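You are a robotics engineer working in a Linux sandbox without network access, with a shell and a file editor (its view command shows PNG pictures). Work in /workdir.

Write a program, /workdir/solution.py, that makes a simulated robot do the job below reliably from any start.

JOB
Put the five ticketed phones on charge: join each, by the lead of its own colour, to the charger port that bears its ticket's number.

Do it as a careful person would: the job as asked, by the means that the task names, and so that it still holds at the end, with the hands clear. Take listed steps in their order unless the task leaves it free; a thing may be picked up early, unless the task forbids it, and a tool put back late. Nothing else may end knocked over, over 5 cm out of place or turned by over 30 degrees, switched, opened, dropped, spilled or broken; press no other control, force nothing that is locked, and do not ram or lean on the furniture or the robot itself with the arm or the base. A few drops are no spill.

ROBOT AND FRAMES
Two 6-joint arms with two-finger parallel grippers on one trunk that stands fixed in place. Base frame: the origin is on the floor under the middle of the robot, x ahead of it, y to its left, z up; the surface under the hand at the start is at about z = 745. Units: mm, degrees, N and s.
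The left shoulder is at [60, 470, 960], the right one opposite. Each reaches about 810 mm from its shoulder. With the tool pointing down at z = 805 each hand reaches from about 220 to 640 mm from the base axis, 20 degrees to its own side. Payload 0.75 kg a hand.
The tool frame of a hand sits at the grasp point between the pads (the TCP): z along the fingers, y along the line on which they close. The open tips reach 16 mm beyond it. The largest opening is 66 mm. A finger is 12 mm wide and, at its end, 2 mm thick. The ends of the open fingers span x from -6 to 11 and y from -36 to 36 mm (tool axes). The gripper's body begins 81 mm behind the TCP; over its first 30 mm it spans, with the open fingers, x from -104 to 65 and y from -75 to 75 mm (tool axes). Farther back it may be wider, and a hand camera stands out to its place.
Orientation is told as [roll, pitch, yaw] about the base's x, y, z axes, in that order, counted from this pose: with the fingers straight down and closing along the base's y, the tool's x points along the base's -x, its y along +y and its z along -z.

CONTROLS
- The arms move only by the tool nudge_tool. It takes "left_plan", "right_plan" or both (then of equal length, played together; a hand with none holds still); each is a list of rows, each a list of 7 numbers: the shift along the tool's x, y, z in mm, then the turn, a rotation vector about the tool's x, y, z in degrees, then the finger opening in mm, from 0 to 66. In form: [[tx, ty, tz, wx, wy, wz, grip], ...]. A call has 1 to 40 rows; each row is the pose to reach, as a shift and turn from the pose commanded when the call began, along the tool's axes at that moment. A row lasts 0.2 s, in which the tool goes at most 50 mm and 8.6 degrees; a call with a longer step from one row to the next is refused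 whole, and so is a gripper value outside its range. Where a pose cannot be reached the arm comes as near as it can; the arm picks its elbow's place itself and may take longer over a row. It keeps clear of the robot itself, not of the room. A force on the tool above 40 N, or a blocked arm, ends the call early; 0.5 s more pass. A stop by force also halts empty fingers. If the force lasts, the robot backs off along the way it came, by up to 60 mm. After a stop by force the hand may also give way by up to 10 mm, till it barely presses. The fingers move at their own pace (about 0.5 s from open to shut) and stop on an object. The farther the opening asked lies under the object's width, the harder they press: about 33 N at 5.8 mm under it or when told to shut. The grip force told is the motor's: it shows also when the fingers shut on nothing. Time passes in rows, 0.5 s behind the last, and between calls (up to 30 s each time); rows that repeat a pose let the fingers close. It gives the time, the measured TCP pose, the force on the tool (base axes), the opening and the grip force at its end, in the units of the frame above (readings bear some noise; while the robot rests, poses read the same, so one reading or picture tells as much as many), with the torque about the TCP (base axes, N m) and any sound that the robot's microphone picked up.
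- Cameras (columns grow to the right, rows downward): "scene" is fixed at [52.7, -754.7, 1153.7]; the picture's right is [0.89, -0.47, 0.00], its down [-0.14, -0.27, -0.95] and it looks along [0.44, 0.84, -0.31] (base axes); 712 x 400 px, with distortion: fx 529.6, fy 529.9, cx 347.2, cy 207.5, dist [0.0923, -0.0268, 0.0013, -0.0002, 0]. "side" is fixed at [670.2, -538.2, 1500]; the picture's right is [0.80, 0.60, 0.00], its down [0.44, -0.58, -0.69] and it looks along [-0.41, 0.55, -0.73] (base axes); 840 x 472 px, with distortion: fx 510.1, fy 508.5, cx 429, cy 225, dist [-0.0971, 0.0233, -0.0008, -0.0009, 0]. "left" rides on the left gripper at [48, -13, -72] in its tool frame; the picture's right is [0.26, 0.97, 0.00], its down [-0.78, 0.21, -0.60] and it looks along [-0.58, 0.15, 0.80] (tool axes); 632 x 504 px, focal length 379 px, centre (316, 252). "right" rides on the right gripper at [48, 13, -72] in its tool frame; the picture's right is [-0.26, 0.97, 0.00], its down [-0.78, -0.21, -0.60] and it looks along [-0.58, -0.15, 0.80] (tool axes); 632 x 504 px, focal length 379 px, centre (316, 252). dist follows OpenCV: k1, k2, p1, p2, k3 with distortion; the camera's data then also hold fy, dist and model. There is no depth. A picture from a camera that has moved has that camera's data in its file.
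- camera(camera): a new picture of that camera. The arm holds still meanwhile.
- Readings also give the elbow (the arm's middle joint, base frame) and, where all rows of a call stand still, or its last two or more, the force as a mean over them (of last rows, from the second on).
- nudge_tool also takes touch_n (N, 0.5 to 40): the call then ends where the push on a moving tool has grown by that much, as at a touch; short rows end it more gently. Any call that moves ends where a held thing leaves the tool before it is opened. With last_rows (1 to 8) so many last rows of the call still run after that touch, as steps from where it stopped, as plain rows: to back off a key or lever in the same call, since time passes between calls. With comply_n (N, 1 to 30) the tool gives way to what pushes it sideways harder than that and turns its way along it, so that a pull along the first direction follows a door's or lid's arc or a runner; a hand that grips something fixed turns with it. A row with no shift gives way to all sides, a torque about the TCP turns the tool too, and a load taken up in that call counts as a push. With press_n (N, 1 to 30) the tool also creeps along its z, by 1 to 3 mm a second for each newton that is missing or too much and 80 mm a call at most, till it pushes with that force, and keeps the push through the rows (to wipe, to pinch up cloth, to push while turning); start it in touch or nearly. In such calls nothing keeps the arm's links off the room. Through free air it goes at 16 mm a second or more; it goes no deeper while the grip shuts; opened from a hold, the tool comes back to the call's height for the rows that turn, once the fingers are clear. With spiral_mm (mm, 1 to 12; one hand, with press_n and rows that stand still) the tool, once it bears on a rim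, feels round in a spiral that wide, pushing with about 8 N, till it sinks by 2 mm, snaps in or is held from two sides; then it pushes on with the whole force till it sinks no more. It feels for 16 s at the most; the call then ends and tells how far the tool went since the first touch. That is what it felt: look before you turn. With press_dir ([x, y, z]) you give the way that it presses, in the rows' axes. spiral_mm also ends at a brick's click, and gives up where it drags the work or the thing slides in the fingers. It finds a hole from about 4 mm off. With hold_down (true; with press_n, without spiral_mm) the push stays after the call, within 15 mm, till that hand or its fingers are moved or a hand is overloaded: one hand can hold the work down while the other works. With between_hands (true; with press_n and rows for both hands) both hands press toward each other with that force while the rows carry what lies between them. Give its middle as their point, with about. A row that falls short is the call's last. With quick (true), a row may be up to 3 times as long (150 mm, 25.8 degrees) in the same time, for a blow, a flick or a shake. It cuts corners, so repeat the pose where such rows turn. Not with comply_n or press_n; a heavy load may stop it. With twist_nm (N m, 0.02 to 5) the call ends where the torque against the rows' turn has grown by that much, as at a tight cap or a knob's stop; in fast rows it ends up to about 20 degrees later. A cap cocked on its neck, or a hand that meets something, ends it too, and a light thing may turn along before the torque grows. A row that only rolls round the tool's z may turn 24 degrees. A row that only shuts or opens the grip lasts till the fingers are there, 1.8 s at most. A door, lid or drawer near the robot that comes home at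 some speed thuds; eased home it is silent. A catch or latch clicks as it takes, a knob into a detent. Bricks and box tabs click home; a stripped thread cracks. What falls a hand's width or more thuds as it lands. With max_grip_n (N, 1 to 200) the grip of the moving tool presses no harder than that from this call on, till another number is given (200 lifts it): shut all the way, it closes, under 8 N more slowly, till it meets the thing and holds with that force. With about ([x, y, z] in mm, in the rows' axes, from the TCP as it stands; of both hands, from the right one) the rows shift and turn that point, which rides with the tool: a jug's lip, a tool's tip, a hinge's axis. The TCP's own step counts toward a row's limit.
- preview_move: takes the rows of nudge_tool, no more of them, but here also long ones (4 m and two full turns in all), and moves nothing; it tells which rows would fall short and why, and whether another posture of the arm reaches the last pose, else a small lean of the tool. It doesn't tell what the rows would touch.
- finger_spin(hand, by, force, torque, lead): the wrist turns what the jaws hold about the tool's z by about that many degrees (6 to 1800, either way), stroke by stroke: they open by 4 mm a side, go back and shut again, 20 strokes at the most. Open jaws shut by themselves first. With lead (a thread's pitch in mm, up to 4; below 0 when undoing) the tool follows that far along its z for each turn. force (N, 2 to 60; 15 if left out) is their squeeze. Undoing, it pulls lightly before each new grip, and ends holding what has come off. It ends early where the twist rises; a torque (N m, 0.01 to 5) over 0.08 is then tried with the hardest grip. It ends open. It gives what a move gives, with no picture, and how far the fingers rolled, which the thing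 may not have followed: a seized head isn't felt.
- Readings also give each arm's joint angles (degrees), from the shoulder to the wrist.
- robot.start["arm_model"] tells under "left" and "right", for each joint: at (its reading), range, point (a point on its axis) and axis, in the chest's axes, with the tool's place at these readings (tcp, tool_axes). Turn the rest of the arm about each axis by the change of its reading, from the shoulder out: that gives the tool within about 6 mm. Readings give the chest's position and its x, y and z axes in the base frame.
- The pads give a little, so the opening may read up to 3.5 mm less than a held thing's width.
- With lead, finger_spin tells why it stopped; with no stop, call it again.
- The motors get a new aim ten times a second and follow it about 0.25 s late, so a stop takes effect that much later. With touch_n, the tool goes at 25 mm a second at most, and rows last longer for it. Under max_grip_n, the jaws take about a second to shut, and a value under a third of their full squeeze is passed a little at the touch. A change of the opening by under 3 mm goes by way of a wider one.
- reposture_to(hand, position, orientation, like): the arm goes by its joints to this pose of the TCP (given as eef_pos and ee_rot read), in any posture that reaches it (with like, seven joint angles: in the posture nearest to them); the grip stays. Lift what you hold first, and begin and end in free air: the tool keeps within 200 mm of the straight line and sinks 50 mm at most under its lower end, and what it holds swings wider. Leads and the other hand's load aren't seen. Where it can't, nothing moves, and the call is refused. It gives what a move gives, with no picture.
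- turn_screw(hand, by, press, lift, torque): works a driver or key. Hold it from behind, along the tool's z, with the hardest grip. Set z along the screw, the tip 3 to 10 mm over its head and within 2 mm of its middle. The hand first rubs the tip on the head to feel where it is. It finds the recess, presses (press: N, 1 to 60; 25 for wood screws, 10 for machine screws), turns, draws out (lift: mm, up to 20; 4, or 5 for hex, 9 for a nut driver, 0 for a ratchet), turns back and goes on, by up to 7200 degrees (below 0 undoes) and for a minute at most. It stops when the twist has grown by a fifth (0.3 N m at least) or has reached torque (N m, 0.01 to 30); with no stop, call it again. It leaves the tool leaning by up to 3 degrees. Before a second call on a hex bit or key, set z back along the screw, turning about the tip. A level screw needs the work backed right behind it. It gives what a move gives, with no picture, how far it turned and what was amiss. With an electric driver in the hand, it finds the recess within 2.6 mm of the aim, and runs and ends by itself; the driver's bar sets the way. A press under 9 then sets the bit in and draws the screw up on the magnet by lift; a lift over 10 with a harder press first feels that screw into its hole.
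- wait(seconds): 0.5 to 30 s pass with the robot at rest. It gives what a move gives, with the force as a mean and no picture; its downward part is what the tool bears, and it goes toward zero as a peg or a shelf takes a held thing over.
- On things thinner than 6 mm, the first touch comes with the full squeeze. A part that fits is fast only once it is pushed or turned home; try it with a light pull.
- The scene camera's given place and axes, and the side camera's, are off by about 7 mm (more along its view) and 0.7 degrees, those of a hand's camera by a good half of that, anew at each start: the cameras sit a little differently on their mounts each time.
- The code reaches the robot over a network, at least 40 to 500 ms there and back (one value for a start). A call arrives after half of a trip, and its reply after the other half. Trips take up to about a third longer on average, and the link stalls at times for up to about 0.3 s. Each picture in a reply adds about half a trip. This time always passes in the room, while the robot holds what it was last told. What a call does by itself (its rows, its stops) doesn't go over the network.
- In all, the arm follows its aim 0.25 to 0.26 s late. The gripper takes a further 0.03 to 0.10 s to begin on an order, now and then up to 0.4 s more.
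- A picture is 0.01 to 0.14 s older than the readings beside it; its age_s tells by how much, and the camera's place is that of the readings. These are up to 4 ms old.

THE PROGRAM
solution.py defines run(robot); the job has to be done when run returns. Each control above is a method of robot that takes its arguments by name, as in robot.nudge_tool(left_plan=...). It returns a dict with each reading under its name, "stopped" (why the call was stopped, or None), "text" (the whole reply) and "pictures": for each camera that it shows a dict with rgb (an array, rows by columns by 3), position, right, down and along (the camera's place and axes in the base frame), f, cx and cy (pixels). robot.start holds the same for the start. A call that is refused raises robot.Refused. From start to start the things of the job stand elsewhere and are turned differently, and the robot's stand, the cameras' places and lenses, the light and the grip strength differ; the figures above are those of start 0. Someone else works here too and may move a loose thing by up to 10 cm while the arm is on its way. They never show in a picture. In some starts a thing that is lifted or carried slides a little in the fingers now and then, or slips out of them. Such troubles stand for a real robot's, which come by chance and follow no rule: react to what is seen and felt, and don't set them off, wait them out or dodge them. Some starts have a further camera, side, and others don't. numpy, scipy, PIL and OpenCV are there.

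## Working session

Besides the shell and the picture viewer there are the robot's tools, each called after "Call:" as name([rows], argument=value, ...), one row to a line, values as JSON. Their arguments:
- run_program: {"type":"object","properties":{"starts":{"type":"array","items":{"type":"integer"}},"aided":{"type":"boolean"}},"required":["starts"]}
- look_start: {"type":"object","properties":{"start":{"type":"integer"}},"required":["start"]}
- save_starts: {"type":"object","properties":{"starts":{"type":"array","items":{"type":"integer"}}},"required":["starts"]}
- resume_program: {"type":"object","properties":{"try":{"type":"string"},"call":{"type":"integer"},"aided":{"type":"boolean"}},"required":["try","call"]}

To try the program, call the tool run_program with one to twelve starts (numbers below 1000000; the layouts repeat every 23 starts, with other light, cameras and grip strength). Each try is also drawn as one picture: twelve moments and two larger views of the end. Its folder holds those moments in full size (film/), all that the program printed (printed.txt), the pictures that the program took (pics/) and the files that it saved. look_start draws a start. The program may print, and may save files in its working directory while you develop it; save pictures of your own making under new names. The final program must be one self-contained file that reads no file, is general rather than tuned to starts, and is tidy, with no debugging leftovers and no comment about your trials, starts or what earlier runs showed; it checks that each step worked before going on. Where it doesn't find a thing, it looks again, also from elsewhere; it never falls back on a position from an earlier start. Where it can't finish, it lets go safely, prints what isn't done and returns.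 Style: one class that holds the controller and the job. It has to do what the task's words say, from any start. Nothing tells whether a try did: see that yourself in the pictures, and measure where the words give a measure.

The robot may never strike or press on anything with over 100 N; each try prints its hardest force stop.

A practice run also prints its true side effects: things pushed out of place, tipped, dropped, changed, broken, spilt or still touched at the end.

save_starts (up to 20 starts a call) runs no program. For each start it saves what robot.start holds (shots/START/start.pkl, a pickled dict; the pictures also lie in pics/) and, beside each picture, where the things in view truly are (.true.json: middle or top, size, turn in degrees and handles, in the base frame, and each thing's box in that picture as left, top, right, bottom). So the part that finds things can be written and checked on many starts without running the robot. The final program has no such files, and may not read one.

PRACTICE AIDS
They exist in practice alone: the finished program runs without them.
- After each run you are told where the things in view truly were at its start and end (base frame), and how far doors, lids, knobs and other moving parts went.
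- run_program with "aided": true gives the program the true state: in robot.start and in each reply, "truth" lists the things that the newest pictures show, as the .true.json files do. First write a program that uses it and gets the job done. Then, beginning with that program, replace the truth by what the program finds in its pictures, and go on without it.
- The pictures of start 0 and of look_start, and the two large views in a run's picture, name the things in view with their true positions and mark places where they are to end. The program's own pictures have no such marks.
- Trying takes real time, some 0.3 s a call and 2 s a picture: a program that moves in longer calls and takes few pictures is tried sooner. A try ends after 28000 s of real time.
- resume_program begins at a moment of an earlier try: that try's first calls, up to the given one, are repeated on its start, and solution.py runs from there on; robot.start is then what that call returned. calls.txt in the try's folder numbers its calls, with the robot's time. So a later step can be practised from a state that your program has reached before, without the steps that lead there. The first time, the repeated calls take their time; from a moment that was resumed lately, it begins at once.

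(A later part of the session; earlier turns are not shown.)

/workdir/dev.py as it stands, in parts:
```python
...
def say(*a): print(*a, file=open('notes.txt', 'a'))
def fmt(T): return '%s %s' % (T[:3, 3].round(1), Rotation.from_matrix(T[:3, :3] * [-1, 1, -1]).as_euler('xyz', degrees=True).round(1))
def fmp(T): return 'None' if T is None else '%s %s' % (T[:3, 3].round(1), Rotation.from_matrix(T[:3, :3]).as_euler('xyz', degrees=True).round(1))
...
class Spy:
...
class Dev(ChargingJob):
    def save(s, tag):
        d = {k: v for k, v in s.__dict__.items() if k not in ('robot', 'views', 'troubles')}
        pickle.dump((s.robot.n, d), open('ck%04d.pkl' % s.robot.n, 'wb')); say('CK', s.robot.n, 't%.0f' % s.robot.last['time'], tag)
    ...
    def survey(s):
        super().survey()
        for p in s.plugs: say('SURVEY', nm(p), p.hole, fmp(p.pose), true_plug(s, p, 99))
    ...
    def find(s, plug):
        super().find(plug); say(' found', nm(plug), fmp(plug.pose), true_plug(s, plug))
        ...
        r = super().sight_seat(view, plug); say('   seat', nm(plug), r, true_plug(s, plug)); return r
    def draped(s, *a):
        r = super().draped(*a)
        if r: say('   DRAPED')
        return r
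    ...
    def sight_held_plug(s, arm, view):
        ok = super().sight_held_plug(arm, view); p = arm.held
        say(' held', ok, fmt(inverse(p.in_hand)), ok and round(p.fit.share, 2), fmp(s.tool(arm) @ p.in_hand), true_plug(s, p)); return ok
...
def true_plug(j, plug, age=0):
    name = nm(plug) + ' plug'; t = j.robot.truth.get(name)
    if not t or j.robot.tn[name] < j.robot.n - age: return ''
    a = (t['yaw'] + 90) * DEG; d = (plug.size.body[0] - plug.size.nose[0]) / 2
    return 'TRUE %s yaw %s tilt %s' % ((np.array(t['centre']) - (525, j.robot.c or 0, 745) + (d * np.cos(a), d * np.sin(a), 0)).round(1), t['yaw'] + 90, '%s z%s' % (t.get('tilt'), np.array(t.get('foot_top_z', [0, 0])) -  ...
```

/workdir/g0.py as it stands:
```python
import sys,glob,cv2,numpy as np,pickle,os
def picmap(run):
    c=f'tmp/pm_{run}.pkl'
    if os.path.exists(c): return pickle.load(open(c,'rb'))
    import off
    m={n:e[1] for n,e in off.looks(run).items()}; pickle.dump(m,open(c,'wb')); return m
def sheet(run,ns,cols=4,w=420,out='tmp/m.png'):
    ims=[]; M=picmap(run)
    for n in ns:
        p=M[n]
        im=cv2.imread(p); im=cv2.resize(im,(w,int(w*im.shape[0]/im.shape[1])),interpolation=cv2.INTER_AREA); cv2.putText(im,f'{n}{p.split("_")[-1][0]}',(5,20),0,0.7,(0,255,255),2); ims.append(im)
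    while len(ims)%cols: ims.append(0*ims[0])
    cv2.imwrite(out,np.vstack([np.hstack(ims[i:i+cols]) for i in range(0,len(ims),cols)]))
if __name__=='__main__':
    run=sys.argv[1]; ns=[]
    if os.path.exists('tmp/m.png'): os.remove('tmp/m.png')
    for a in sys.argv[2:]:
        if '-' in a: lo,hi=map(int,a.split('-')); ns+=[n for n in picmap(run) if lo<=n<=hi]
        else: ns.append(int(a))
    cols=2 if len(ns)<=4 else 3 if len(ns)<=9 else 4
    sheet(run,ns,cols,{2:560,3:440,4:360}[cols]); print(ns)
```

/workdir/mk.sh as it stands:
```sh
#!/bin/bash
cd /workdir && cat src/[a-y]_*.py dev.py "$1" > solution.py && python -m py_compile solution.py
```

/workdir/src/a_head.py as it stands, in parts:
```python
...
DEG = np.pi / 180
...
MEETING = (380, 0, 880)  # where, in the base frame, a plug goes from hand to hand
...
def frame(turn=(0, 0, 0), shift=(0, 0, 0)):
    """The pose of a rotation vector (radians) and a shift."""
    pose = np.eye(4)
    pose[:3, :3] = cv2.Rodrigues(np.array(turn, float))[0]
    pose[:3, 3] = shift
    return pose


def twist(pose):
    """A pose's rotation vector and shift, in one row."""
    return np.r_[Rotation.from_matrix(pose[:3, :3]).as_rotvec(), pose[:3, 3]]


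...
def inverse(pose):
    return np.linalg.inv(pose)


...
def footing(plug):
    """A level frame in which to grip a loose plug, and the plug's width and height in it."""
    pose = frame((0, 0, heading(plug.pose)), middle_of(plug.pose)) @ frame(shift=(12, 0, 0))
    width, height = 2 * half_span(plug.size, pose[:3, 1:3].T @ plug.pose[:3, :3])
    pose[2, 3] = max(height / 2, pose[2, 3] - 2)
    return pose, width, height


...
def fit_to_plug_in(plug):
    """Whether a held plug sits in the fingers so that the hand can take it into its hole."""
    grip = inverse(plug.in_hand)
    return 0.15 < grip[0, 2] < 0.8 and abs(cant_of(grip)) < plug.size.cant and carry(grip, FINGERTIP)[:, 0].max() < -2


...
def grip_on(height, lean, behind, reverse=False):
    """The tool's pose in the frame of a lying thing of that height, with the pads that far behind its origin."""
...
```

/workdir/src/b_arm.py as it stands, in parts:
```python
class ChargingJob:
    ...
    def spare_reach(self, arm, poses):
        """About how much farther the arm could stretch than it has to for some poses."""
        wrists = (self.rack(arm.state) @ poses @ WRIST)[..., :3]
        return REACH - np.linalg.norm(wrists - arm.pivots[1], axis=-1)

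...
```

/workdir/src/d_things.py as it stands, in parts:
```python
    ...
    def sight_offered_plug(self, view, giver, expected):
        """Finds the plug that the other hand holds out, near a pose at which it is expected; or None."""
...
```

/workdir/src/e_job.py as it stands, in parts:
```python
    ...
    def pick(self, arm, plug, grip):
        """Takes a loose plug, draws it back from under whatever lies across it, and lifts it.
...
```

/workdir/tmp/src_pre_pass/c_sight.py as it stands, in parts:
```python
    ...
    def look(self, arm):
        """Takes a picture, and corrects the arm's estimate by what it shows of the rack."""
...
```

```bash
cd /workdir && python - <<'E'
s=open('dev.py').read()
s=s.replace("    def draped(s, *a):","""    def sight_offered_plug(s, view, giver, expected):
        t = time.process_time(); p = super().sight_offered_plug(view, giver, expected); d = p is not None and twist(inverse(expected) @ p)
        say(' OFFER', fmp(p), p is not None and '%s %s' % ((d[:3] / DEG).round(1), d[3:].round(1)), 'share %.2f n %d' % (s.offer.share, s.offer.agreeing), np.sqrt(np.diag(s.offer.covariance))[3:].round(1), true_plug(s, giver.held), 'cpu %.1f' % (time.process_time() - t)); return p
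    def meeting(s, *a):
        t = time.process_time(); p = super().meeting(*a); say(' MEETING', fmp(p), 'cpu %.1f' % (time.process_time() - t)); return p
    def hand_over(s, giver, *a):
        say(' PASS from', giver.name); r = super().hand_over(giver, *a); say(' PASSED t%.0f' % s.robot.last['time']); return r
    def draped(s, *a):""")
open('dev.py','w').write(s)
E
cat > xp.py <<'E'
def run(robot):
    j = Dev(Spy(robot))
    try:
        j.survey()
        plug = min([p for p in j.plugs if p.kind == ('large', 'small')[j.robot.c % 100 == 5]], key=lambda p: abs(p.pose[1, 3] + j.robot.c))
        j.find(plug)
        lying, width, height = footing(plug)
        g = SimpleNamespace(pose=grip_on(height, 0, 2), opening=width + 14, on_body=True, parting=height + 7)
        arm = max(j.arms, key=lambda a: j.spare_reach(a, lying @ g.pose))
        j.pick(arm, plug, g)
        j.sight_held_plug(arm, j.look(arm))
        _, w, h = plug.size.body
        quarter = frame((90 * DEG, 0, 0))
        for grip, width in ((grip_on(h + 1, -25, 17), w), (quarter @ grip_on(w, 0, 2), h), (grip_on(h + 1, -25, 17), w), (grip_on(h, 0, 2), w), (grip_on(h + 1, -25, 17), w)):
            j.save('PASS')
            arm = j.hand_over(arm, grip, width)
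            say('WANTED', fmt(grip)); j.sight_held_plug(arm, j.look(arm)); say('FIT', fit_to_plug_in(plug))
    except Exception: say(traceback.format_exc())
    say('END')
E
./mk.sh xp.py
```

```text
(no output)
```

Call:
run_program(starts=[0,3,5,7,10,12], aided=true)

```text
start 0: the program ran to its end; ended at 134 s after 61 calls; force stops 0; side effects: ch red lead b is still touched; picture: runs/019_start0/film.png
truly, at the start (base frame, mm): red lead middle [299.0, -27.0, 747.0]; large red plug middle [420.0, 20.0, 749.0], turned -80.0 degrees; small red plug middle [428.0, -31.0, 749.0], turned -80.0 degrees; yellow lead middle [336.0, -199.0, 749.0]; large yellow plug middle [461.0, -238.0, 749.0], turned -116.0 degrees; small yellow plug middle [433.0, -282.0, 749.0], turned -114.0 degrees; blue lead middle [279.0, 167.0, 748.0]; large blue plug middle [371.0, 258.0, 749.0], turned -57.0 degrees; small blue plug middle [396.0, 218.0, 749.0], turned -56.0 degrees; green lead middle [341.0, 134.0, 748.0]; large green plug middle [469.0, 158.0, 749.0], turned -86.0 degrees; small green plug middle [466.0, 106.0, 749.0], turned -94.0 degrees; purple lead middle [292.0, -162.0, 748.0]; large purple plug middle [406.0, -96.0, 749.0], turned -71.0 degrees; small purple plug middle [415.0, -140.0, 749.0], turned -71.0 degrees; yellow phone middle [600.0, 135.0, 785.0], turned -90.0 degrees
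truly, at the end (base frame, mm): red lead middle [296.0, 33.0, 786.0]; large red plug middle [419.0, 22.0, 749.0], turned -104.0 degrees; small red plug middle [368.0, 1.0, 881.0], turned 89.0 degrees; yellow lead middle [336.0, -199.0, 749.0]; large yellow plug middle [461.0, -238.0, 749.0], turned -116.0 degrees; small yellow plug middle [433.0, -282.0, 749.0], turned -114.0 degrees; blue lead middle [279.0, 167.0, 748.0]; large blue plug middle [371.0, 258.0, 749.0], turned -57.0 degrees; small blue plug middle [396.0, 218.0, 749.0], turned -56.0 degrees; green lead middle [341.0, 134.0, 748.0]; large green plug middle [469.0, 158.0, 749.0], turned -86.0 degrees; small green plug middle [466.0, 106.0, 749.0], turned -94.0 degrees; purple lead middle [292.0, -162.0, 748.0]; large purple plug middle [406.0, -96.0, 749.0], turned -71.0 degrees; small purple plug middle [415.0, -140.0, 749.0], turned -71.0 degrees; blue phone middle [600.0, -125.0, 785.0], turned -90.0 degrees

start 3: the program ran to its end; ended at 115 s after 59 calls; force stops 0; side effects: ch red lead b is still touched; picture: runs/019_start3/film.png
truly, at the start (base frame, mm): red lead middle [337.0, 97.0, 747.0]; large red plug middle [461.0, 129.0, 749.0], turned -87.0 degrees; small red plug middle [464.0, 77.0, 749.0], turned -87.0 degrees; yellow lead middle [289.0, -178.0, 747.0]; large yellow plug middle [410.0, -132.0, 749.0], turned -81.0 degrees; small yellow plug middle [419.0, -183.0, 749.0], turned -81.0 degrees; blue lead middle [341.0, 259.0, 748.0]; large blue plug middle [439.0, 340.0, 749.0], turned -70.0 degrees; small blue plug middle [468.0, 293.0, 749.0], turned -61.0 degrees; green lead middle [297.0, 283.0, 748.0]; large green plug middle [417.0,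 237.0, 750.0], turned -125.0 degrees; small green plug middle [389.0, 193.0, 749.0], turned -120.0 degrees; purple lead middle [312.0, -71.0, 747.0]; large purple plug middle [437.0, -39.0, 749.0], turned -87.0 degrees; small purple plug middle [439.0, -91.0, 749.0], turned -87.0 degrees; blue phone middle [600.0, -25.0, 785.0], turned -90.0 degrees
truly, at the end (base frame, mm): red lead middle [306.0, 64.0, 788.0]; large red plug middle [462.0, 129.0, 749.0], turned -83.0 degrees; small red plug middle [376.0, 3.0, 879.0], turned 98.0 degrees; yellow lead middle [289.0, -178.0, 747.0]; large yellow plug middle [410.0, -132.0, 749.0], turned -81.0 degrees; small yellow plug middle [419.0, -183.0, 749.0], turned -81.0 degrees; blue lead middle [341.0, 259.0, 748.0]; large blue plug middle [439.0, 340.0, 749.0], turned -70.0 degrees; small blue plug middle [468.0, 293.0, 749.0], turned -61.0 degrees; green lead middle [297.0, 283.0, 748.0]; large green plug middle [417.0, 237.0, 750.0], turned -125.0 degrees; small green plug middle [389.0, 193.0, 749.0], turned -120.0 degrees; purple lead middle [312.0, -71.0, 747.0]; large purple plug middle [437.0, -39.0, 749.0], turned -87.0 degrees; small purple plug middle [439.0, -91.0, 749.0], turned -87.0 degrees; blue phone middle [600.0, -25.0, 785.0], turned -90.0 degrees

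start 5: the program ran to its end; ended at 131 s after 58 calls; force stops 0; side effects: ch red lead a is still touched; picture: runs/019_start5/film.png
truly, at the start (base frame, mm): red lead middle [311.0, -10.0, 747.0]; large red plug middle [435.0, 26.0, 749.0], turned -86.0 degrees; small red plug middle [438.0, -26.0, 749.0], turned -86.0 degrees; yellow lead middle [375.0, -360.0, 747.0]; large yellow plug middle [466.0, -267.0, 749.0], turned -56.0 degrees; small yellow plug middle [495.0, -310.0, 749.0], turned -56.0 degrees; blue lead middle [293.0, 298.0, 747.0]; large blue plug middle [421.0, 313.0, 749.0], turned -95.0 degrees; small blue plug middle [416.0, 261.0, 749.0], turned -95.0 degrees; green lead middle [355.0, 86.0, 747.0]; large green plug middle [481.0, 114.0, 749.0], turned -89.0 degrees; small green plug middle [481.0, 62.0, 749.0], turned -89.0 degrees; purple lead middle [358.0, -115.0, 747.0]; large purple plug middle [487.0, -121.0, 749.0], turned -105.0 degrees; small purple plug middle [474.0, -172.0, 749.0], turned -105.0 degrees; yellow phone middle [600.0, 185.0, 785.0], turned -90.0 degrees
truly, at the end (base frame, mm): red lead middle [311.0, -42.0, 785.0]; large red plug middle [371.0, 3.0, 880.0], turned 91.0 degrees; small red plug middle [438.0, -27.0, 749.0], turned -74.0 degrees; yellow lead middle [375.0, -360.0, 747.0]; large yellow plug middle [466.0, -267.0, 749.0], turned -56.0 degrees; small yellow plug middle [495.0, -310.0, 749.0], turned -56.0 degrees; blue lead middle [293.0, 298.0, 747.0]; large blue plug middle [421.0, 313.0, 749.0], turned -95.0 degrees; small blue plug middle [416.0, 261.0, 749.0], turned -95.0 degrees; green lead middle [355.0, 86.0, 747.0]; large green plug middle [481.0,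 114.0, 749.0], turned -89.0 degrees; small green plug middle [481.0, 62.0, 749.0], turned -89.0 degrees; purple lead middle [358.0, -115.0, 747.0]; large purple plug middle [487.0, -121.0, 749.0], turned -105.0 degrees; small purple plug middle [474.0, -172.0, 749.0], turned -105.0 degrees; blue phone middle [600.0, -75.0, 785.0], turned -90.0 degrees

start 7: the program ran to its end; ended at 141 s after 63 calls; force stops 0; side effects: ch purple lead a is still touched; picture: runs/019_start7/film.png
truly, at the start (base frame, mm): red lead middle [295.0, 2.0, 747.0]; large red plug middle [413.0, 55.0, 749.0], turned -77.0 degrees; small red plug middle [424.0, 5.0, 749.0], turned -77.0 degrees; yellow lead middle [332.0, -226.0, 747.0]; large yellow plug middle [460.0, -210.0, 749.0], turned -94.0 degrees; small yellow plug middle [456.0, -262.0, 749.0], turned -94.0 degrees; blue lead middle [358.0, 253.0, 747.0]; large blue plug middle [458.0, 342.0, 749.0], turned -59.0 degrees; small blue plug middle [475.0, 293.0, 749.0], turned -62.0 degrees; green lead middle [354.0, 210.0, 749.0]; large green plug middle [483.0, 233.0, 749.0], turned -93.0 degrees; small green plug middle [478.0, 181.0, 749.0], turned -94.0 degrees; purple lead middle [358.0, -67.0, 747.0]; large purple plug middle [480.0, -24.0, 749.0], turned -82.0 degrees; small purple plug middle [487.0, -75.0, 749.0], turned -82.0 degrees; blue phone middle [600.0, -75.0, 785.0], turned -90.0 degrees
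truly, at the end (base frame, mm): red lead middle [295.0, 2.0, 747.0]; large red plug middle [413.0, 55.0, 749.0], turned -77.0 degrees; small red plug middle [424.0, 5.0, 749.0], turned -77.0 degrees; yellow lead middle [332.0, -226.0, 747.0]; large yellow plug middle [460.0, -210.0, 749.0], turned -94.0 degrees; small yellow plug middle [456.0, -262.0, 749.0], turned -94.0 degrees; blue lead middle [358.0, 253.0, 747.0]; large blue plug middle [458.0, 342.0, 749.0], turned -59.0 degrees; small blue plug middle [475.0, 293.0, 749.0], turned -62.0 degrees; green lead middle [354.0, 210.0, 749.0]; large green plug middle [483.0, 233.0, 749.0], turned -93.0 degrees; small green plug middle [478.0, 181.0, 749.0], turned -94.0 degrees; purple lead middle [316.0, -36.0, 788.0]; large purple plug middle [368.0, 3.0, 885.0], turned 90.0 degrees; small purple plug middle [487.0, -74.0, 749.0], turned -97.0 degrees; blue phone middle [600.0, -75.0, 785.0], turned -90.0 degrees

start 10: the program ran to its end; ended at 248 s after 112 calls; force stops 0; side effects: ch purple lead a is still touched; picture: runs/019_start10/film.png
truly, at the start (base frame, mm): red lead middle [299.0, 95.0, 747.0]; large red plug middle [385.0, 192.0, 749.0], turned -53.0 degrees; small red plug middle [416.0, 150.0, 749.0], turned -53.0 degrees; yellow lead middle [348.0, -207.0, 747.0]; large yellow plug middle [465.0, -151.0, 749.0], turned -76.0 degrees; small yellow plug middle [477.0, -201.0, 749.0], turned -76.0 degrees; blue lead middle [335.0, 452.0, 747.0]; large blue plug middle [462.0, 424.0, 749.0], turned -114.0 degrees; small blue plug middle [440.0, 377.0, 749.0], turned -114.0 degrees; green lead middle [341.0, 333.0, 747.0]; large green plug middle [467.0,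 304.0, 749.0], turned -115.0 degrees; small green plug middle [445.0, 257.0, 749.0], turned -115.0 degrees; purple lead middle [314.0, -69.0, 747.0]; large purple plug middle [424.0, -1.0, 749.0], turned -70.0 degrees; small purple plug middle [442.0, -50.0, 749.0], turned -70.0 degrees; blue phone middle [600.0, 25.0, 785.0], turned -90.0 degrees
truly, at the end (base frame, mm): red lead middle [299.0, 95.0, 747.0]; large red plug middle [385.0, 192.0, 749.0], turned -53.0 degrees; small red plug middle [416.0, 150.0, 749.0], turned -53.0 degrees; yellow lead middle [348.0, -207.0, 747.0]; large yellow plug middle [465.0, -151.0, 749.0], turned -76.0 degrees; small yellow plug middle [477.0, -201.0, 749.0], turned -76.0 degrees; blue lead middle [335.0, 452.0, 747.0]; large blue plug middle [462.0, 424.0, 749.0], turned -114.0 degrees; small blue plug middle [440.0, 377.0, 749.0], turned -114.0 degrees; green lead middle [341.0, 333.0, 747.0]; large green plug middle [467.0, 304.0, 749.0], turned -115.0 degrees; small green plug middle [445.0, 257.0, 749.0], turned -115.0 degrees; purple lead middle [304.0, -42.0, 782.0]; large purple plug middle [379.0, 5.0, 885.0], turned -104.0 degrees; small purple plug middle [442.0, -50.0, 749.0], turned -71.0 degrees; blue phone middle [600.0, 25.0, 785.0], turned -90.0 degrees

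start 12: the program ran to its end; ended at 133 s after 59 calls; force stops 0; side effects: ch red lead b is still touched; picture: runs/019_start12/film.png
truly, at the start (base frame, mm): red lead middle [347.0, -48.0, 747.0]; large red plug middle [466.0, 0.0, 749.0], turned -80.0 degrees; small red plug middle [476.0, -51.0, 749.0], turned -80.0 degrees; yellow lead middle [349.0, -353.0, 747.0]; large yellow plug middle [451.0, -272.0, 749.0], turned -63.0 degrees; small yellow plug middle [474.0, -319.0, 749.0], turned -63.0 degrees; blue lead middle [327.0, 217.0, 748.0]; large blue plug middle [428.0, 294.0, 749.0], turned -70.0 degrees; small blue plug middle [454.0, 249.0, 749.0], turned -67.0 degrees; green lead middle [318.0, 171.0, 748.0]; large green plug middle [446.0, 151.0, 749.0], turned -110.0 degrees; small green plug middle [427.0, 103.0, 749.0], turned -110.0 degrees; purple lead middle [343.0, -156.0, 747.0]; large purple plug middle [471.0, -134.0, 749.0], turned -92.0 degrees; small purple plug middle [469.0, -186.0, 749.0], turned -92.0 degrees; yellow phone middle [600.0, 135.0, 785.0], turned -90.0 degrees
truly, at the end (base frame, mm): red lead middle [328.0, -6.0, 780.0]; large red plug middle [465.0, 0.0, 749.0], turned -87.0 degrees; small red plug middle [378.0, -5.0, 880.0], turned 83.0 degrees; yellow lead middle [349.0, -353.0, 747.0]; large yellow plug middle [451.0, -272.0, 749.0], turned -63.0 degrees; small yellow plug middle [474.0, -319.0, 749.0], turned -63.0 degrees; blue lead middle [327.0, 217.0, 748.0]; large blue plug middle [428.0, 294.0, 749.0], turned -70.0 degrees; small blue plug middle [454.0, 249.0, 749.0], turned -67.0 degrees; green lead middle [318.0, 171.0, 748.0]; large green plug middle [446.0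, 151.0, 749.0], turned -110.0 degrees; small green plug middle [427.0, 103.0, 749.0], turned -110.0 degrees; purple lead middle [343.0, -156.0, 747.0]; large purple plug middle [471.0, -134.0, 749.0], turned -92.0 degrees; small purple plug middle [469.0, -186.0, 749.0], turned -92.0 degrees; blue phone middle [600.0, -125.0, 785.0], turned -90.0 degrees
```

```bash
cd /workdir && for s in 0 10 12; do echo == $s; sed -n '/^CK.*PASS/,$p' runs/019_start$s/notes.txt | cut -c1-230 | head -75; done
```

```text
== 0
CK 40 t83 PASS
 PASS from right
 MEETING [-144.1   -0.7  137. ] [-95.   0.   0.] cpu 0.7
  #41 r t89 [-141.8  -14.1  132.8] [85.9  1.2 -0.2] want [-1199 -1078  4948] miss [-27  20   1 -97 -44  93] F [ 0.4 -0.7  1.2] w 11.4 j5 66 
  #42 look r 12 [-0.1  0.3  0. ] [0.7 0.2 0.6]
 held True [ 2.2 -1.  12.1] [ 3.7 -4.7 -0.6] 0.88 [-145.6   -2.   131.1] [82.4  1.3  4.8] TRUE [-146.3   -2.7  131. ] yaw 2.0 tilt 90 z[124. 137.]
  #43 l t95 [-190.    57.4  126.3] [-96.6   3.9  29.1] want [3331 5472  611] miss [ -78  -25  -82 -140  -76  -10] F [-0.9  0.2  1.8] w 35.9 j5 87 
  #44 look l 120 [-0.3  0.  -0.4] [ 0.4  1.5 -0.6]
 OFFER [-149.4   -0.3  131.1] [83.8  1.6  5.1] [ 1.3  0.2 -0.3] [-3.6  0.2 -2. ] share 0.56 n 20 [1.6 0.3 1.6] TRUE [-147.3   -3.2  130. ] yaw -1.0 tilt 90 z[123. 136.] cpu 0.8
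  #45 l t99 [-187.9   36.9  123.9] [-94.9   4.6  29.4] want [ 182  -42 -349] miss [ 33  67 -11 -21  53  47] F [-0.6  0.5 -1.1] w 35.9 j5 82 
  #46 look l 120 [ 0.  0. -0.] [ 0.2 -0.   0.2]
 OFFER [-151.3    0.3  130.4] [84.   1.7  4.2] [ 0.2 -0.8 -0.1] [-1.8 -0.7 -0.8] share 0.69 n 25 [1.4 0.2 1. ] TRUE [-147.3   -3.3  129. ] yaw -2.0 tilt 90 z[123. 136.] cpu 0.7
  #47 l t103 [-172.4   14.   127.9] [-94.6   4.   29. ] want [ -17   58 -561] miss [  5  16 -19 -13 -23   1] F [-0.6  0.9  0.7] w 35.9 j5 76 
  #48 l t104 [-173.2   16.6  127.7] [-94.3   4.1  29.2] want [-10 -28  24] miss [ 8 -5 43 18  3  1] F [ 0.6 -1.5 -2.4] w 35.9 j5 76 
     trim to [-167.7   -0.7  130.8] off [-1.2  1.5 -1.7]
  #49 l t105 [-170.7   13.1  132.4] [-95.1   3.9  28.9] want [ -1   6 -42] miss [-10 -14 -49 -31 -17   1] F [-0.9  0.7  1. ] w 35.9 j5 76 
     trim to [-167.7   -0.7  130.8] off [ 1.3 -2.1  3.3]
  #50 l t106 [-172.3   16.3  128.1] [-94.4   4.   29.2] want [-2  5 51] miss [ 4  6 21 22 13 -7] F [-0.1  0.   0.8] w 35.9 j5 76 
     trim to [-167.7   -0.7  130.8] off [-0.3  1.1 -1.2]
  #51 l t108 [-172.    15.2  128.9] [-94.5   4.   29. ] want [  4   0 -23] miss [-10  -2   2 -27 -12  11] F [-0.3  1.5  1.1] w 35.9 j5 76 
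     trim to [-167.7   -0.7  130.8] off [-0.   0.1 -0.4]
 grip 0 -> 11.0 33.5 F [-0.7  2.6  0.2]
 grip 23.3 -> 23.5 0.1 F [ 1.  -0.1  0.5]
  #54 r t113 [-142.3  -59.4  131.7] [85.8  2.  -0.4] want [-522 -309  677] miss [ -6  17   8  35 -26  23] F [ 1.8  1.  -3. ] w 23.5 j5 70 
  #55 r t119 [-204.6 -372.3  217.7] [ 0.2 -0.7 -0.2] want [-1229 -5167  1149] miss [-24 -82  53  -7 -48   2] F [1.2 0.9 0.4] w 23.5 j5 69 
 PASSED t119
WANTED [-19.6   0.   16.4] [  0. -25.   0.]
  #56 look l 78 [0. 0. 0.] [ 0.   0.1 -0. ]
 held True [-24.7  -0.2 -18.3] [-179.9   30.7    0.6] 0.85 [-146.8   -4.1  131.8] [83.7  1.5 -1.5] TRUE [-147.4   -5.8  131. ] yaw -12.0 tilt 89 z[124. 138.]
FIT True
CK 56 t119 PASS
 PASS from left
 MEETING [-144.8   -4.7  136.5] [65.  0.  0.] cpu 0.1
  #57 l t124 [-169.7   11.6  139.6] [-24.2  -9.5 -15.6] want [ -281 -1303 -3277] miss [ -9 -20  13 -20  -1 -43] F [-2.3  2.1  0.6] w 11.0 j5 44 
  #58 l t128 [-170.8    3.5  152.8] [-27.8 -27.6  13.3] want [1172 -432  974] miss [ 11   4 -28  95  70 -98] F [ 0.8 -2.5 -0.2] w 11.0 j5 29 
  #59 look l 111 [-0. -0.  0.] [-0.3  0.3 -0.3]
 held True [-24.1  -0.  -18.7] [-179.4   30.9    0.6] 0.85 [-146.5   -4.4  136.4] [155.3   0.4  -0.4] TRUE [-164.8   -4.   136. ] yaw 180.0 tilt 90 z[130. 142.]
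  #60 r t134 [-142.   -64.3  166.1] [65.  -0.  -0.6] want [ 1427  3752 -1206] miss [  8  -6 -58 -49 -59  55] F [-1.9 -1.4  1.4] w 31.1 j5 47 
  #61 look r 93 [-0.   0.1  0.1] [-0.1  0.2 -0.2]
 OFFER None False share 0.81 n 13 [1.5 4.7 0.6] TRUE [-165.7   -3.8  136. ] yaw 179.0 tilt 90 z[130. 143.] cpu 0.4
Traceback (most recent call last):
  File "solution.py", line 1704, in run
    arm = j.hand_over(arm, grip, width)
  File "solution.py", line 1644, in hand_over
    say(' PASS from', giver.name); r = super().hand_over(giver, *a); say(' PASSED t%.0f' % s.robot.last['time']); return r
                                       ~~~~~~~~~~~~~~~~~^^^^^^^^^^^
  File "solution.py", line 1401, in hand_over
    raise RuntimeError("the other hand does not see it")
RuntimeError: the other hand does not see it

END
== 10
CK 43 t89 PASS
 PASS from left
 MEETING [-136.8 -153.3  135.6] [95.  0.  0.] cpu 0.6
  #44 l t95 [-135.2 -143.8  134.1] [-85.5  -0.7  -1.2] want [-1573 -1968  6740] miss [ 26  22 -12  -3 -34 -14] F [-1.7  0.3  1.3] w 16.0 j5 64 
  #45 look l 0 [0. 0. 0.] [0. 0. 0.]
 held True [ 3.   0.4 12.5] [-2.  -1.7 -0.5] 0.7 [-138.5 -157.2  133. ] [-83.5   0.   -2.9] TRUE [-138.6 -155.7  134. ] yaw -5.0 tilt 90 z[125. 143.]
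  #46 r t102 [-182.3 -217.4  126.8] [ 95.9   2.8 -27.6] want [2895 5415  545] miss [ -5 -12 -66 -22 -72  28] F [-0.1 -1.2  1.9] w 41.1 j5 86 
  #47 look r 109 [ 0.2 -0.   0.3] [-0.4  0.1 -0. ]
 OFFER [-140.2 -157.6  135.1] [-84.9  -0.1  -2.3] [-1.4 -0.7 -0. ] [-1.7 -2.1 -0.2] share 0.60 n 26 [1.1 0.2 1.1] TRUE [-137.6 -155.9  134. ] yaw -6.0 tilt 91 z[125. 143.] cpu 0.7
  #48 r t105 [-173.8 -196.8  129. ] [ 94.6   2.3 -27. ] want [  81  -73 -409] miss [  9  37 -14  -8  10  15] F [-0.3 -0.7 -1.2] w 41.1 j5 80 
  #49 look r 100 [-0.  0.  0.] [-0.1  0.2 -0.1]
 OFFER [-139.3 -157.   135. ] [-85.3   0.4  -1.3] [-0.5 -0.9  0.5] [0.9 0.2 0.6] share 0.65 n 28 [1.  0.2 0.8] TRUE [-137.6 -155.9  134. ] yaw -6.0 tilt 91 z[125. 143.] cpu 0.9
  #50 r t109 [-159.6 -170.8  137.2] [ 94.5   2.3 -26.2] want [  28   49 -611] miss [ 24 -27 -11  23   7  -5] F [-1.4 -1.8  1.4] w 41.1 j5 75 
  #51 r t110 [-159.9 -173.1  132.2] [ 93.5   2.5 -26. ] want [-15  29  12] miss [-19 -16  25 -65 -45  32] F [ 0.6 -0.4  0.1] w 41.1 j5 74 
     trim to [-155.4 -156.3  135.1] off [-1.  -0.7 -1.7]
  #52 r t111 [-157.6 -172.4  134. ] [ 93.9   2.6 -26.4] want [ -4  -5 -23] miss [  6   9 -15  48   4   0] F [-0.6 -0.1 -0.2] w 41.1 j5 74 
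     trim to [-155.4 -156.3  135.1] off [1.4 0.  0.2]
  #53 r t112 [-161.2 -172.2  133. ] [ 93.8   2.7 -26.1] want [11 -9 20] miss [20 10 19  3 29  2] F [ 0.5  1.  -2. ] w 41.1 j5 74 
     trim to [-155.4 -156.3  135.1] off [-2.3  0.2 -0.9]
  #54 r t113 [-158.  -171.   134.4] [ 94.2   2.6 -26.2] want [-20   5 -25] miss [ -2  13 -41 -10  -7   2] F [-1.4 -0.3  0.4] w 41.1 j5 74 
     trim to [-155.4 -156.3  135.1] off [0.9 1.4 0.7]
 grip 0 -> 16.1 25.1 F [-0.3 -0.7  0.9]
 grip 28.0 -> 28.3 0.1 F [-0.9 -0.2  1.3]
  #57 l t118 [-132.2  -99.7  134.7] [-85.5  -0.7  -1.1] want [-520 -315  666] miss [  7  37 -25   4 -26   4] F [ 1.8 -1.  -1.7] w 28.3 j5 68 
  #58 l t125 [-197.3  218.3  217.4] [-0.4 -0.5  0.1] want [-1248 -5161  1349] miss [-45 -72  36  26 -25 -42] F [ 1.5 -0.4 -0.7] w 28.3 j5 67 
 PASSED t125
WANTED [-19.3   0.   15.9] [  0. -25.   0.]
  #59 look r 64 [0.  0.  0.1] [-0. -0. -0.]
 held True [-23.    0.1 -17.8] [-180.    25.9    0.4] 0.73 [-133.8 -154.9  134.9] [-85.2   0.2  -0.6] TRUE [-135.6 -156.6  134. ] yaw -4.0 tilt 90 z[125. 143.]
FIT True
CK 59 t125 PASS
 PASS from right
 MEETING [-145.3 -150.9  137.3] [-65.   0.   0.] cpu 0.3
  #60 r t130 [-160.4 -168.2  142.8] [20.5 -7.9 18.4] want [   46 -1024 -3714] miss [-29 -21  13  48   8 -47] F [-2.2 -2.   0. ] w 16.0 j5 51 
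  #61 r t134 [-169.5 -159.7  151.7] [ 26.8 -22.7 -11.7] want [1025 -661 1381] miss [ -5   5  -2 103  45 -90] F [ 2.5  3.1 -0.7] w 16.0 j5 30 
  #62 look r 115 [-0.   0.1 -0. ] [-0.3 -0.2 -0.1]
 held True [-23.4  -0.2 -19.4] [179.7  28.8   0.1] 0.86 [-147.2 -151.6  133.2] [-155.2    3.2    1.3] TRUE [-165.4 -152.   133. ] yaw 180.0 tilt 88 z[125. 141.]
  #63 l t138 [-144.6  -94.7  161.4] [-65.1   2.9   1.2] want [ 1561  3743 -1107] miss [ 26   1 -42 -25 -34  24] F [-1.3  0.6  0.7] w 33.3 j5 46 
  #64 look l 92 [ 0.  -0.2 -0. ] [-0.4  0.1 -0.4]
 OFFER [-148.  -153.7  132.4] [-156.3    2.1    1.2] [-1.2  1.  -0.4] [-0.8  2.3 -0.1] share 0.95 n 21 [0.9 2.4 0.5] TRUE [-165.4 -152.   133. ] yaw 180.0 tilt 88 z[125. 142.] cpu 0.2
  #65 l t141 [-147.  -117.9  147.4] [-66.3   2.3   1.1] want [ 281  382 -250] miss [ -8  -9  19 -16  16   8] F [-2.4  1.9  0.7] w 33.3 j5 45 
  #66 look l 106 [0. 0. 0.] [0.1 0.  0. ]
 OFFER [-147.4 -154.2  131.8] [-155.8    1.9    1.6] [ 0.6  0.1 -0.4] [0.6 0.6 0.3] share 0.84 n 21 [0.8 1.8 0.3] TRUE [-166.4 -152.   134. ] yaw 180.0 tilt 88 z[125. 142.] cpu 0.1
  #67 l t143 [-145.5 -144.6  135.5] [-65.7   1.5   1.1] want [ 301  338 -425] miss [-10   7 -12 -45  16 -20] F [-2.8  2.5  0.7] w 33.3 j5 42 
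 grip 0 -> 7.9 26.0 F [-1.7  1.7  1.7]
 grip 28.0 -> 27.8 0.0 F [ 0.6  1.6 -0.7]
  #70 r t148 [-188.7 -176.   189.3] [ 27.5 -22.8 -11.7] want [ 125 -724  371] miss [ -8   9  15 -30 -40  37] F [ 1.1  1.8 -1.2] w 27.8 j5 33 
  #71 r t153 [-205.3 -520.5  218.2] [ 0.3 -0.4 -0.1] want [-4150 -2948  2387] miss [  4 -43  23  10 -29  12] F [ 1.8  1.4 -0.2] w 27.8 j5 69 
 PASSED t153
WANTED [  2. -10.   0.] [90.  0.  0.]
  #72 look l 23 [ 0. -0.  0.] [ 0.  0. -0.]
 held True [ 3.1 -7.3  0.5] [87.4  1.1 -4.8] 0.7 [-148.3 -153.4  132.6] [-153.6    4.8   -2.5] TRUE [-166.4 -153.   134. ] yaw 180.0 tilt 87 z[125. 142.]
FIT False
CK 72 t153 PASS
 PASS from left
 MEETING [-136.9 -153.1  135.7] [20.  0.  0.] cpu 0.1
  #73 l t156 [-135.2 -145.7  136.9] [-72.5  -2.5   4.1] want [-49 167 211] miss [ 10  -8  26   5 -12  10] F [ 0.5 -1.3  0.9] w 7.9 j5 46 
  #74 look l 0 [-0. -0.  0.] [0. 0. 0.]
 held True [ 4.8 -3.6  0.5] [87.6  1.  -0.9] 0.73 [-139.5 -150.5  135.5] [-160.    -1.1    3.6] TRUE [-155.4 -153.6  135. ] yaw 184.0 tilt 91 z[127. 142.]
  #75 r t161 [-180.  -174.8  198.6] [ 22.3 -24.6  -5.7] want [ 4096  3105 -2847] miss [-11   5 -42   0  14 -10] F [-0.9 -2.   0.4] w 40.9 j5 39 
  #76 look r 0 [ 0.  0. -0.] [0. 0. 0.]
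 OFFER [-138.1 -151.8  134.4] [-160.6   -1.5    3.9] [-0.6  0.3 -0.4] [1.4 1.7 0.6] share 0.83 n 24 [1.  0.3 1.3] TRUE [-156.4 -153.6  134. ] yaw 184.0 tilt 91 z[126. 141.] cpu 0.2
  #77 r t164 [-170.  -168.2  172.9] [ 21.4 -24.9  -4.9] want [ -75  420 -127] miss [  2 -15  13  16   6 -16] F [-0.2 -1.7  0.3] w 40.9 j5 36 
  #78 look r 0 [ 0.  0. -0.] [-0. -0.  0.]
 OFFER [-138.5 -151.8  134.5] [-161.4   -1.4    3.9] [-0.8 -0.   0.1] [-0.5 -0.1 -0. ] share 0.76 n 22 [0.8 0.2 0.9] TRUE [-156.4 -152.6  133. ] yaw 184.0 tilt 91 z[126. 140.] cpu 0.5
  #79 r t167 [-158.1 -158.3  148.6] [ 20.5 -25.   -4.7] want [ -60  475 -294] miss [  6   4   4 -20   4  28] F [-2.6 -1.8 -0.3] w 40.9 j5 35 
 grip 0 -> 16.1 25.2 F [-0.8 -2.3  0.8]
 grip 19.9 -> 19.9 0.1 F [-0.8 -0.5  1.2]
  #82 l t172 [-138.7 -102.5  146.9] [-72.5  -1.9   4.3] want [-447 -554  758] miss [  8  35 -19  15  21   3] F [ 2.  -1.1 -2.1] w 19.9 j5 50 
  #83 l t178 [-197.4  217.6  217.1] [-0.5 -0.  -0.2] want [-1621 -4112   865] miss [-45 -37   9  53   8 -85] F [ 0.7 -1.2  0.2] w 19.9 j5 68 
 PASSED t178
WANTED [-19.3   0.   15.9] [  0. -25.   0.]
  #84 look r 118 [-0.  0.  0.] [-0.1  0.1 -0.1]
 held True [-20.3   0.  -16.5] [-179.5   26.6    0.9] 0.97 [-136.5 -150.3  134.1] [-161.8   -0.2    4.8] TRUE [-154.4 -151.6  133. ] yaw 184.0 tilt 91 z[126. 140.]
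FIT True
== 12
CK 41 t87 PASS
 PASS from right
 MEETING [-135.    -8.6  137.8] [-65.   0. -20.] cpu 0.9
  #42 r t94 [-137.7  -17.8  132.7] [115.3   0.8 -22.4] want [ 289 -153 6147] miss [  8  19 -66 -43 -24   2] F [-0.9 -1.3  1.8] w 11.6 j5 95 
  #43 look r 63 [0.2 0.1 0.2] [ 0.1  0.1 -1. ]
 held True [ 2.7 -1.1 13.8] [ 3.8 -3.2  0.4] 0.8 [-136.3   -5.8  136.8] [111.3   0.1 -19.2] TRUE [-153.2   -1.   136. ] yaw 160.0 tilt 88 z[129. 144.]
  #44 l t99 [-155.4   63.7  162.5] [-70.4  -8.7   4.2] want [1563 3519 -156] miss [ 25  10 -65 -29 -33  68] F [-0.7  1.5  0. ] w 36.1 j5 47 
  #45 look l 103 [-0.3  0.3 -0.3] [ 1.3  1.2 -0.7]
 OFFER [-139.7   -1.8  139.2] [112.7  -0.2 -20. ] [ 1.4 -0.6  0.6] [-4.6  1.2 -3.2] share 0.61 n 22 [1.6 0.3 1.5] TRUE [-153.2   -0.   137. ] yaw 160.0 tilt 88 z[129. 144.] cpu 1.2
  #46 l t103 [-154.8   46.6  153.9] [-69.2  -9.4   3.3] want [ 241  217 -302] miss [-32  19  -4 -32  20  17] F [-0.8  2.3  1. ] w 36.1 j5 44 
  #47 look l 92 [ 0.   0.  -0.1] [ 0.   0.  -0.1]
 OFFER [-140.    -1.9  139.1] [113.9   0.5 -20.8] [ 1.1 -1.  -0.3] [-0.2 -0.1  0.2] share 0.72 n 26 [1.2 0.2 1. ] TRUE [-153.2   -0.   137. ] yaw 160.0 tilt 88 z[129. 144.] cpu 1.1
  #48 l t108 [-155.7   20.1  144.9] [-68.   -9.4   2.1] want [ 278  334 -530] miss [ 10 -14  62  44  30 -66] F [-2.   1.9  0.8] w 36.1 j5 42 
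  #49 l t109 [-152.8   18.7  146. ] [-67.9  -9.7   2.1] want [-13  23 -52] miss [  5  -7 -19 -54 -36  42] F [-2.   1.   1.6] w 36.1 j5 41 
     trim to [-155.3    4.1  139.3] off [ 0.1 -0.3  0.1]
 grip 0 -> 11.6 33.0 F [-1.4  2.3 -0.4]
 grip 23.6 -> 23.3 0.0 F [-0.2 -0.2  0.8]
  #52 r t114 [-153.3  -54.1  113.6] [115.5   1.4 -22.1] want [-201  159  664] miss [ 11  -6 -18  -2 -26  52] F [ 1.1  0.  -0.1] w 23.3 j5 103 
  #53 r t120 [-276.5 -122.3  210.1] [78.7 18.  36.9] want [-1397 -3627   654] miss [  8   1 -26 -49 -14  -4] F [ 1.   1.8 -1.5] w 23.3 j5 85 
  #54 r t124 [-198.3 -381.5  217.5] [-0.3  0.4 -0.1] want [-1323 -3415   642] miss [-15 -41  57 -19  30   3] F [1.8 1.2 0.1] w 23.3 j5 68 
 PASSED t124
WANTED [-19.6   0.   16.4] [  0. -25.   0.]
  #55 look l 47 [-0.  0. -0.] [0. 0. 0.]
 held True [-23.8  -0.3 -17.7] [179.9  28.1   0.8] 0.81 [-135.2   -6.3  138. ] [114.3   2.3 -23.1] TRUE [-152.2   -1.   137. ] yaw 160.0 tilt 88 z[130. 145.]
FIT True
CK 55 t124 PASS
 PASS from left
 MEETING [-139.   -10.7  136.4] [65.  0.  0.] cpu 0.2
  #56 l t128 [-158.5    6.1  147.8] [-43.3 -17.9   9.7] want [ 2048  -360 -1623] miss [ -794  -290  1078  7385 -2076 -7475] F [-0.1 -1.4 -0.9] w 11.6 j5 6 
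  #57 look l 103 [0.  0.1 0. ] [ 0.4 -0.   0.1]
 held True [-24.1  -0.4 -18.1] [179.4  28.6   0.1] 0.89 [-137.4  -10.   132.9] [139.8   3.7  -9.3] TRUE [-155.7   -7.9  133. ] yaw 173.0 tilt 86 z[125. 141.]
  #58 r t132 [-139.4  -62.6  176. ] [49.4  3.8 -9.3] want [ 2102  3142 -1632] miss [ -23   11  -36 -104   33  100] F [-2.  -2.5  0.6] w 31.2 j5 32 
  #59 look r 115 [0.  0.1 0. ] [ 0.1 -0.1 -0.6]
 OFFER None False share 0.88 n 15 [1.1 3.4 0.4] TRUE [-155.7   -8.9  135. ] yaw 173.0 tilt 86 z[127. 143.] cpu 0.4
Traceback (most recent call last):
  File "solution.py", line 1704, in run
    arm = j.hand_over(arm, grip, width)
  File "solution.py", line 1644, in hand_over
    say(' PASS from', giver.name); r = super().hand_over(giver, *a); say(' PASSED t%.0f' % s.robot.last['time']); return r
                                       ~~~~~~~~~~~~~~~~~^^^^^^^^^^^
  File "solution.py", line 1401, in hand_over
    raise RuntimeError("the other hand does not see it")
RuntimeError: the other hand does not see it

END
```

```bash
cd /workdir && python g0.py 019_start10 45 47 49 59 62 64 66 72 74 76 78 84; for s in 3 5 7; do echo == $s; sed -n '/^CK.*PASS/,$p' runs/019_start$s/notes.txt | grep -E "OFFER|held|grip|PASS|MEET|Error|WANT" | cut -c1-200; done
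```

```text
[45, 47, 49, 59, 62, 64, 66, 72, 74, 76, 78, 84]
== 3
CK 42 t78 PASS
 PASS from left
 MEETING [-141.5 -102.7  135.2] [65.  0. 20.] cpu 0.6
 held True [ 2.  -0.5 13.6] [ 1.8 -0.3 -0.9] 0.84 [-143.1 -105.9  135.4] [-116.2   -0.6   17.9] TRUE [-160.2 -111.   135. ] yaw 200.0 tilt 90 z[128. 143.]
 OFFER [-144.9 -109.1  137.6] [-116.4   -0.1   18.6] [-0.2 -0.8  0.1] [-2.7 -0.9 -3.2] share 0.72 n 26 [1.6 0.2 1.4] TRUE [-160.2 -111.   135. ] yaw 200.0 tilt 91 z[128. 143.] cpu 0.8
 OFFER [-145.5 -109.4  137.5] [-116.9    0.4   18.6] [-0.5 -0.2  0.5] [-0.7  0.1 -0.1] share 0.81 n 29 [1.4 0.2 1. ] TRUE [-160.2 -112.   135. ] yaw 200.0 tilt 91 z[128. 143.] cpu 0.1
 grip 0 -> 11.4 20.0 F [-1.3 -1.9  2.1]
 grip 23.2 -> 23.5 0.1 F [-0.3  1.1  0.6]
 PASSED t108
WANTED [-19.6   0.   16.4] [  0. -25.   0.]
 held True [-23.1   0.  -19.9] [179.7  24.8   0.7] 0.73 [-141.6 -104.7  135.6] [-116.8   -0.9   18.9] TRUE [-159.2 -110.1  134. ] yaw 201.0 tilt 91 z[127. 142.]
CK 55 t108 PASS
 PASS from right
 MEETING [-137.2 -100.3  136.6] [-65.   0.   0.] cpu 0.2
 held True [-22.9  -0.2 -19.7] [178.9  25.4   0.2] 0.95 [-139.3 -101.5  133. ] [-136.1    2.1    9.2] TRUE [-157.7 -104.1  132. ] yaw 187.0 tilt 88 z[124. 140.]
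 OFFER None False share 1.00 n 13 [1.4 4.1 0.7] TRUE [-157.7 -103.2  134. ] yaw 188.0 tilt 88 z[126. 141.] cpu 0.4
    arm = j.hand_over(arm, grip, width)
    say(' PASS from', giver.name); r = super().hand_over(giver, *a); say(' PASSED t%.0f' % s.robot.last['time']); return r
    raise RuntimeError("the other hand does not see it")
RuntimeError: the other hand does not see it
== 5
CK 41 t84 PASS
 PASS from left
 MEETING [-148.8  -56.3  134.7] [95.  0.  0.] cpu 0.7
 held True [ 1.4  0.9 12.3] [-3.4 -5.2  1.2] 0.7 [-149.   -57.1  134.2] [-82.3   0.7  -2.5] TRUE [-148.8  -59.9  133. ] yaw -13.0 tilt 91 z[124. 142.]
 OFFER [-150.4  -58.2  132.7] [-83.7  -0.   -2.2] [-1.4 -0.4 -0.7] [-1.3  1.4 -1.4] share 0.70 n 30 [1.2 0.2 1.1] TRUE [-149.7  -58.5  132. ] yaw -10.0 tilt 91 z[123. 141.] cpu 0.8
 OFFER [-149.8  -57.4  132.4] [-84.5  -0.3  -1.6] [-0.8 -0.6 -0.2] [0.5 0.3 0.8] share 0.65 n 28 [1.2 0.2 0.9] TRUE [-150.6  -58.2  131. ] yaw -8.0 tilt 91 z[122. 140.] cpu 1.1
 grip 0 -> 16.0 25.6 F [-1.4 -2.2  2.3]
 grip 28.3 -> 28.0 0.0 F [ 0.4 -0.6  0.3]
 PASSED t116
WANTED [-19.3   0.   15.9] [  0. -25.   0.]
 held True [-20.7   0.2 -15.7] [-179.2   30.6    0.3] 0.83 [-150.4  -54.8  130.8] [-85.4  -0.8   4.2] TRUE [-151.7  -56.5  130. ] yaw -10.0 tilt 91 z[120. 139.]
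CK 53 t116 PASS
 PASS from right
 MEETING [-146.9  -53.6  136.9] [-65.   0.   0.] cpu 0.4
 held True [-20.    0.1 -15.9] [-179.6   31.5    0.6] 0.9 [-145.6  -51.8  135.9] [-154.8    0.     0.9] TRUE [-162.4  -52.1  135. ] yaw 181.0 tilt 90 z[127. 143.]
 OFFER None False share 0.73 n 11 [0.7 2.1 0.6] TRUE [-162.4  -52.1  135. ] yaw 181.0 tilt 90 z[127. 143.] cpu 0.3
    arm = j.hand_over(arm, grip, width)
    say(' PASS from', giver.name); r = super().hand_over(giver, *a); say(' PASSED t%.0f' % s.robot.last['time']); return r
    raise RuntimeError("the other hand does not see it")
RuntimeError: the other hand does not see it
== 7
CK 42 t88 PASS
 PASS from right
 MEETING [-140.1  -51.3  134.9] [-80.   0.   0.] cpu 0.5
 held True [-4.8 -0.3 19.4] [ 0.8 -6.   0.2] 0.74 [-139.1  -47.8  133.4] [98.1 -0.1  3.7] TRUE [-156.4  -51.9  134. ] yaw 186.0 tilt 89 z[125. 143.]
 OFFER [-142.   -48.9  135.5] [97.9  1.5  3.6] [-0.3 -0.3 -1.5] [-3.   2.2  0.6] share 0.70 n 31 [1.1 0.2 1.1] TRUE [-156.4  -51.7  134. ] yaw 185.0 tilt 90 z[125. 143.] cpu 0.7
 OFFER [-141.4  -49.4  136. ] [97.5  0.5  2.4] [-0.3 -1.   1.2] [0.5 0.5 0.5] share 0.63 n 27 [1.1 0.2 1. ] TRUE [-156.4  -51.7  134. ] yaw 185.0 tilt 90 z[125. 143.] cpu 0.9
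 grip 0 -> 16.0 33.2 F [ 0.5 -1.2 -0.1]
 grip 27.7 -> 28.0 0.1 F [-0.8 -0.6  1.7]
 PASSED t124
WANTED [-19.3   0.   15.9] [  0. -25.   0.]
 held True [-19.3  -0.  -15.9] [180.  25.   0.] 0.68 [-142.4  -49.4  138.2] [97.4  0.4  2.1] TRUE [-158.4  -50.3  137. ] yaw 182.0 tilt 90 z[128. 146.]
CK 57 t124 PASS
 PASS from left
 MEETING [-148.2  -52.1  138.2] [65.  0.  0.] cpu 0.3
 held True [-22.1   0.4 -17.8] [-178.4   25.3    0.5] 0.83 [-145.9  -52.5  139.8] [153.5   0.1  -0.5] TRUE [-164.4  -52.   140. ] yaw 180.0 tilt 89 z[132. 148.]
 OFFER [-148.   -51.   139.2] [153.7  -0.4  -0.2] [ 0.2  0.6 -0.1] [-2.1 -1.5 -0.1] share 0.94 n 16 [0.6 1.9 0.5] TRUE [-165.4  -52.   140. ] yaw 180.0 tilt 89 z[132. 148.] cpu 0.3
 OFFER None False share 1.00 n 13 [1.2 2.6 0.6] TRUE [-165.4  -52.   140. ] yaw 180.0 tilt 89 z[132. 148.] cpu 0.3
    arm = j.hand_over(arm, grip, width)
    say(' PASS from', giver.name); r = super().hand_over(giver, *a); say(' PASSED t%.0f' % s.robot.last['time']); return r
    raise RuntimeError("the other hand does not see it")
RuntimeError: the other hand does not see it
```

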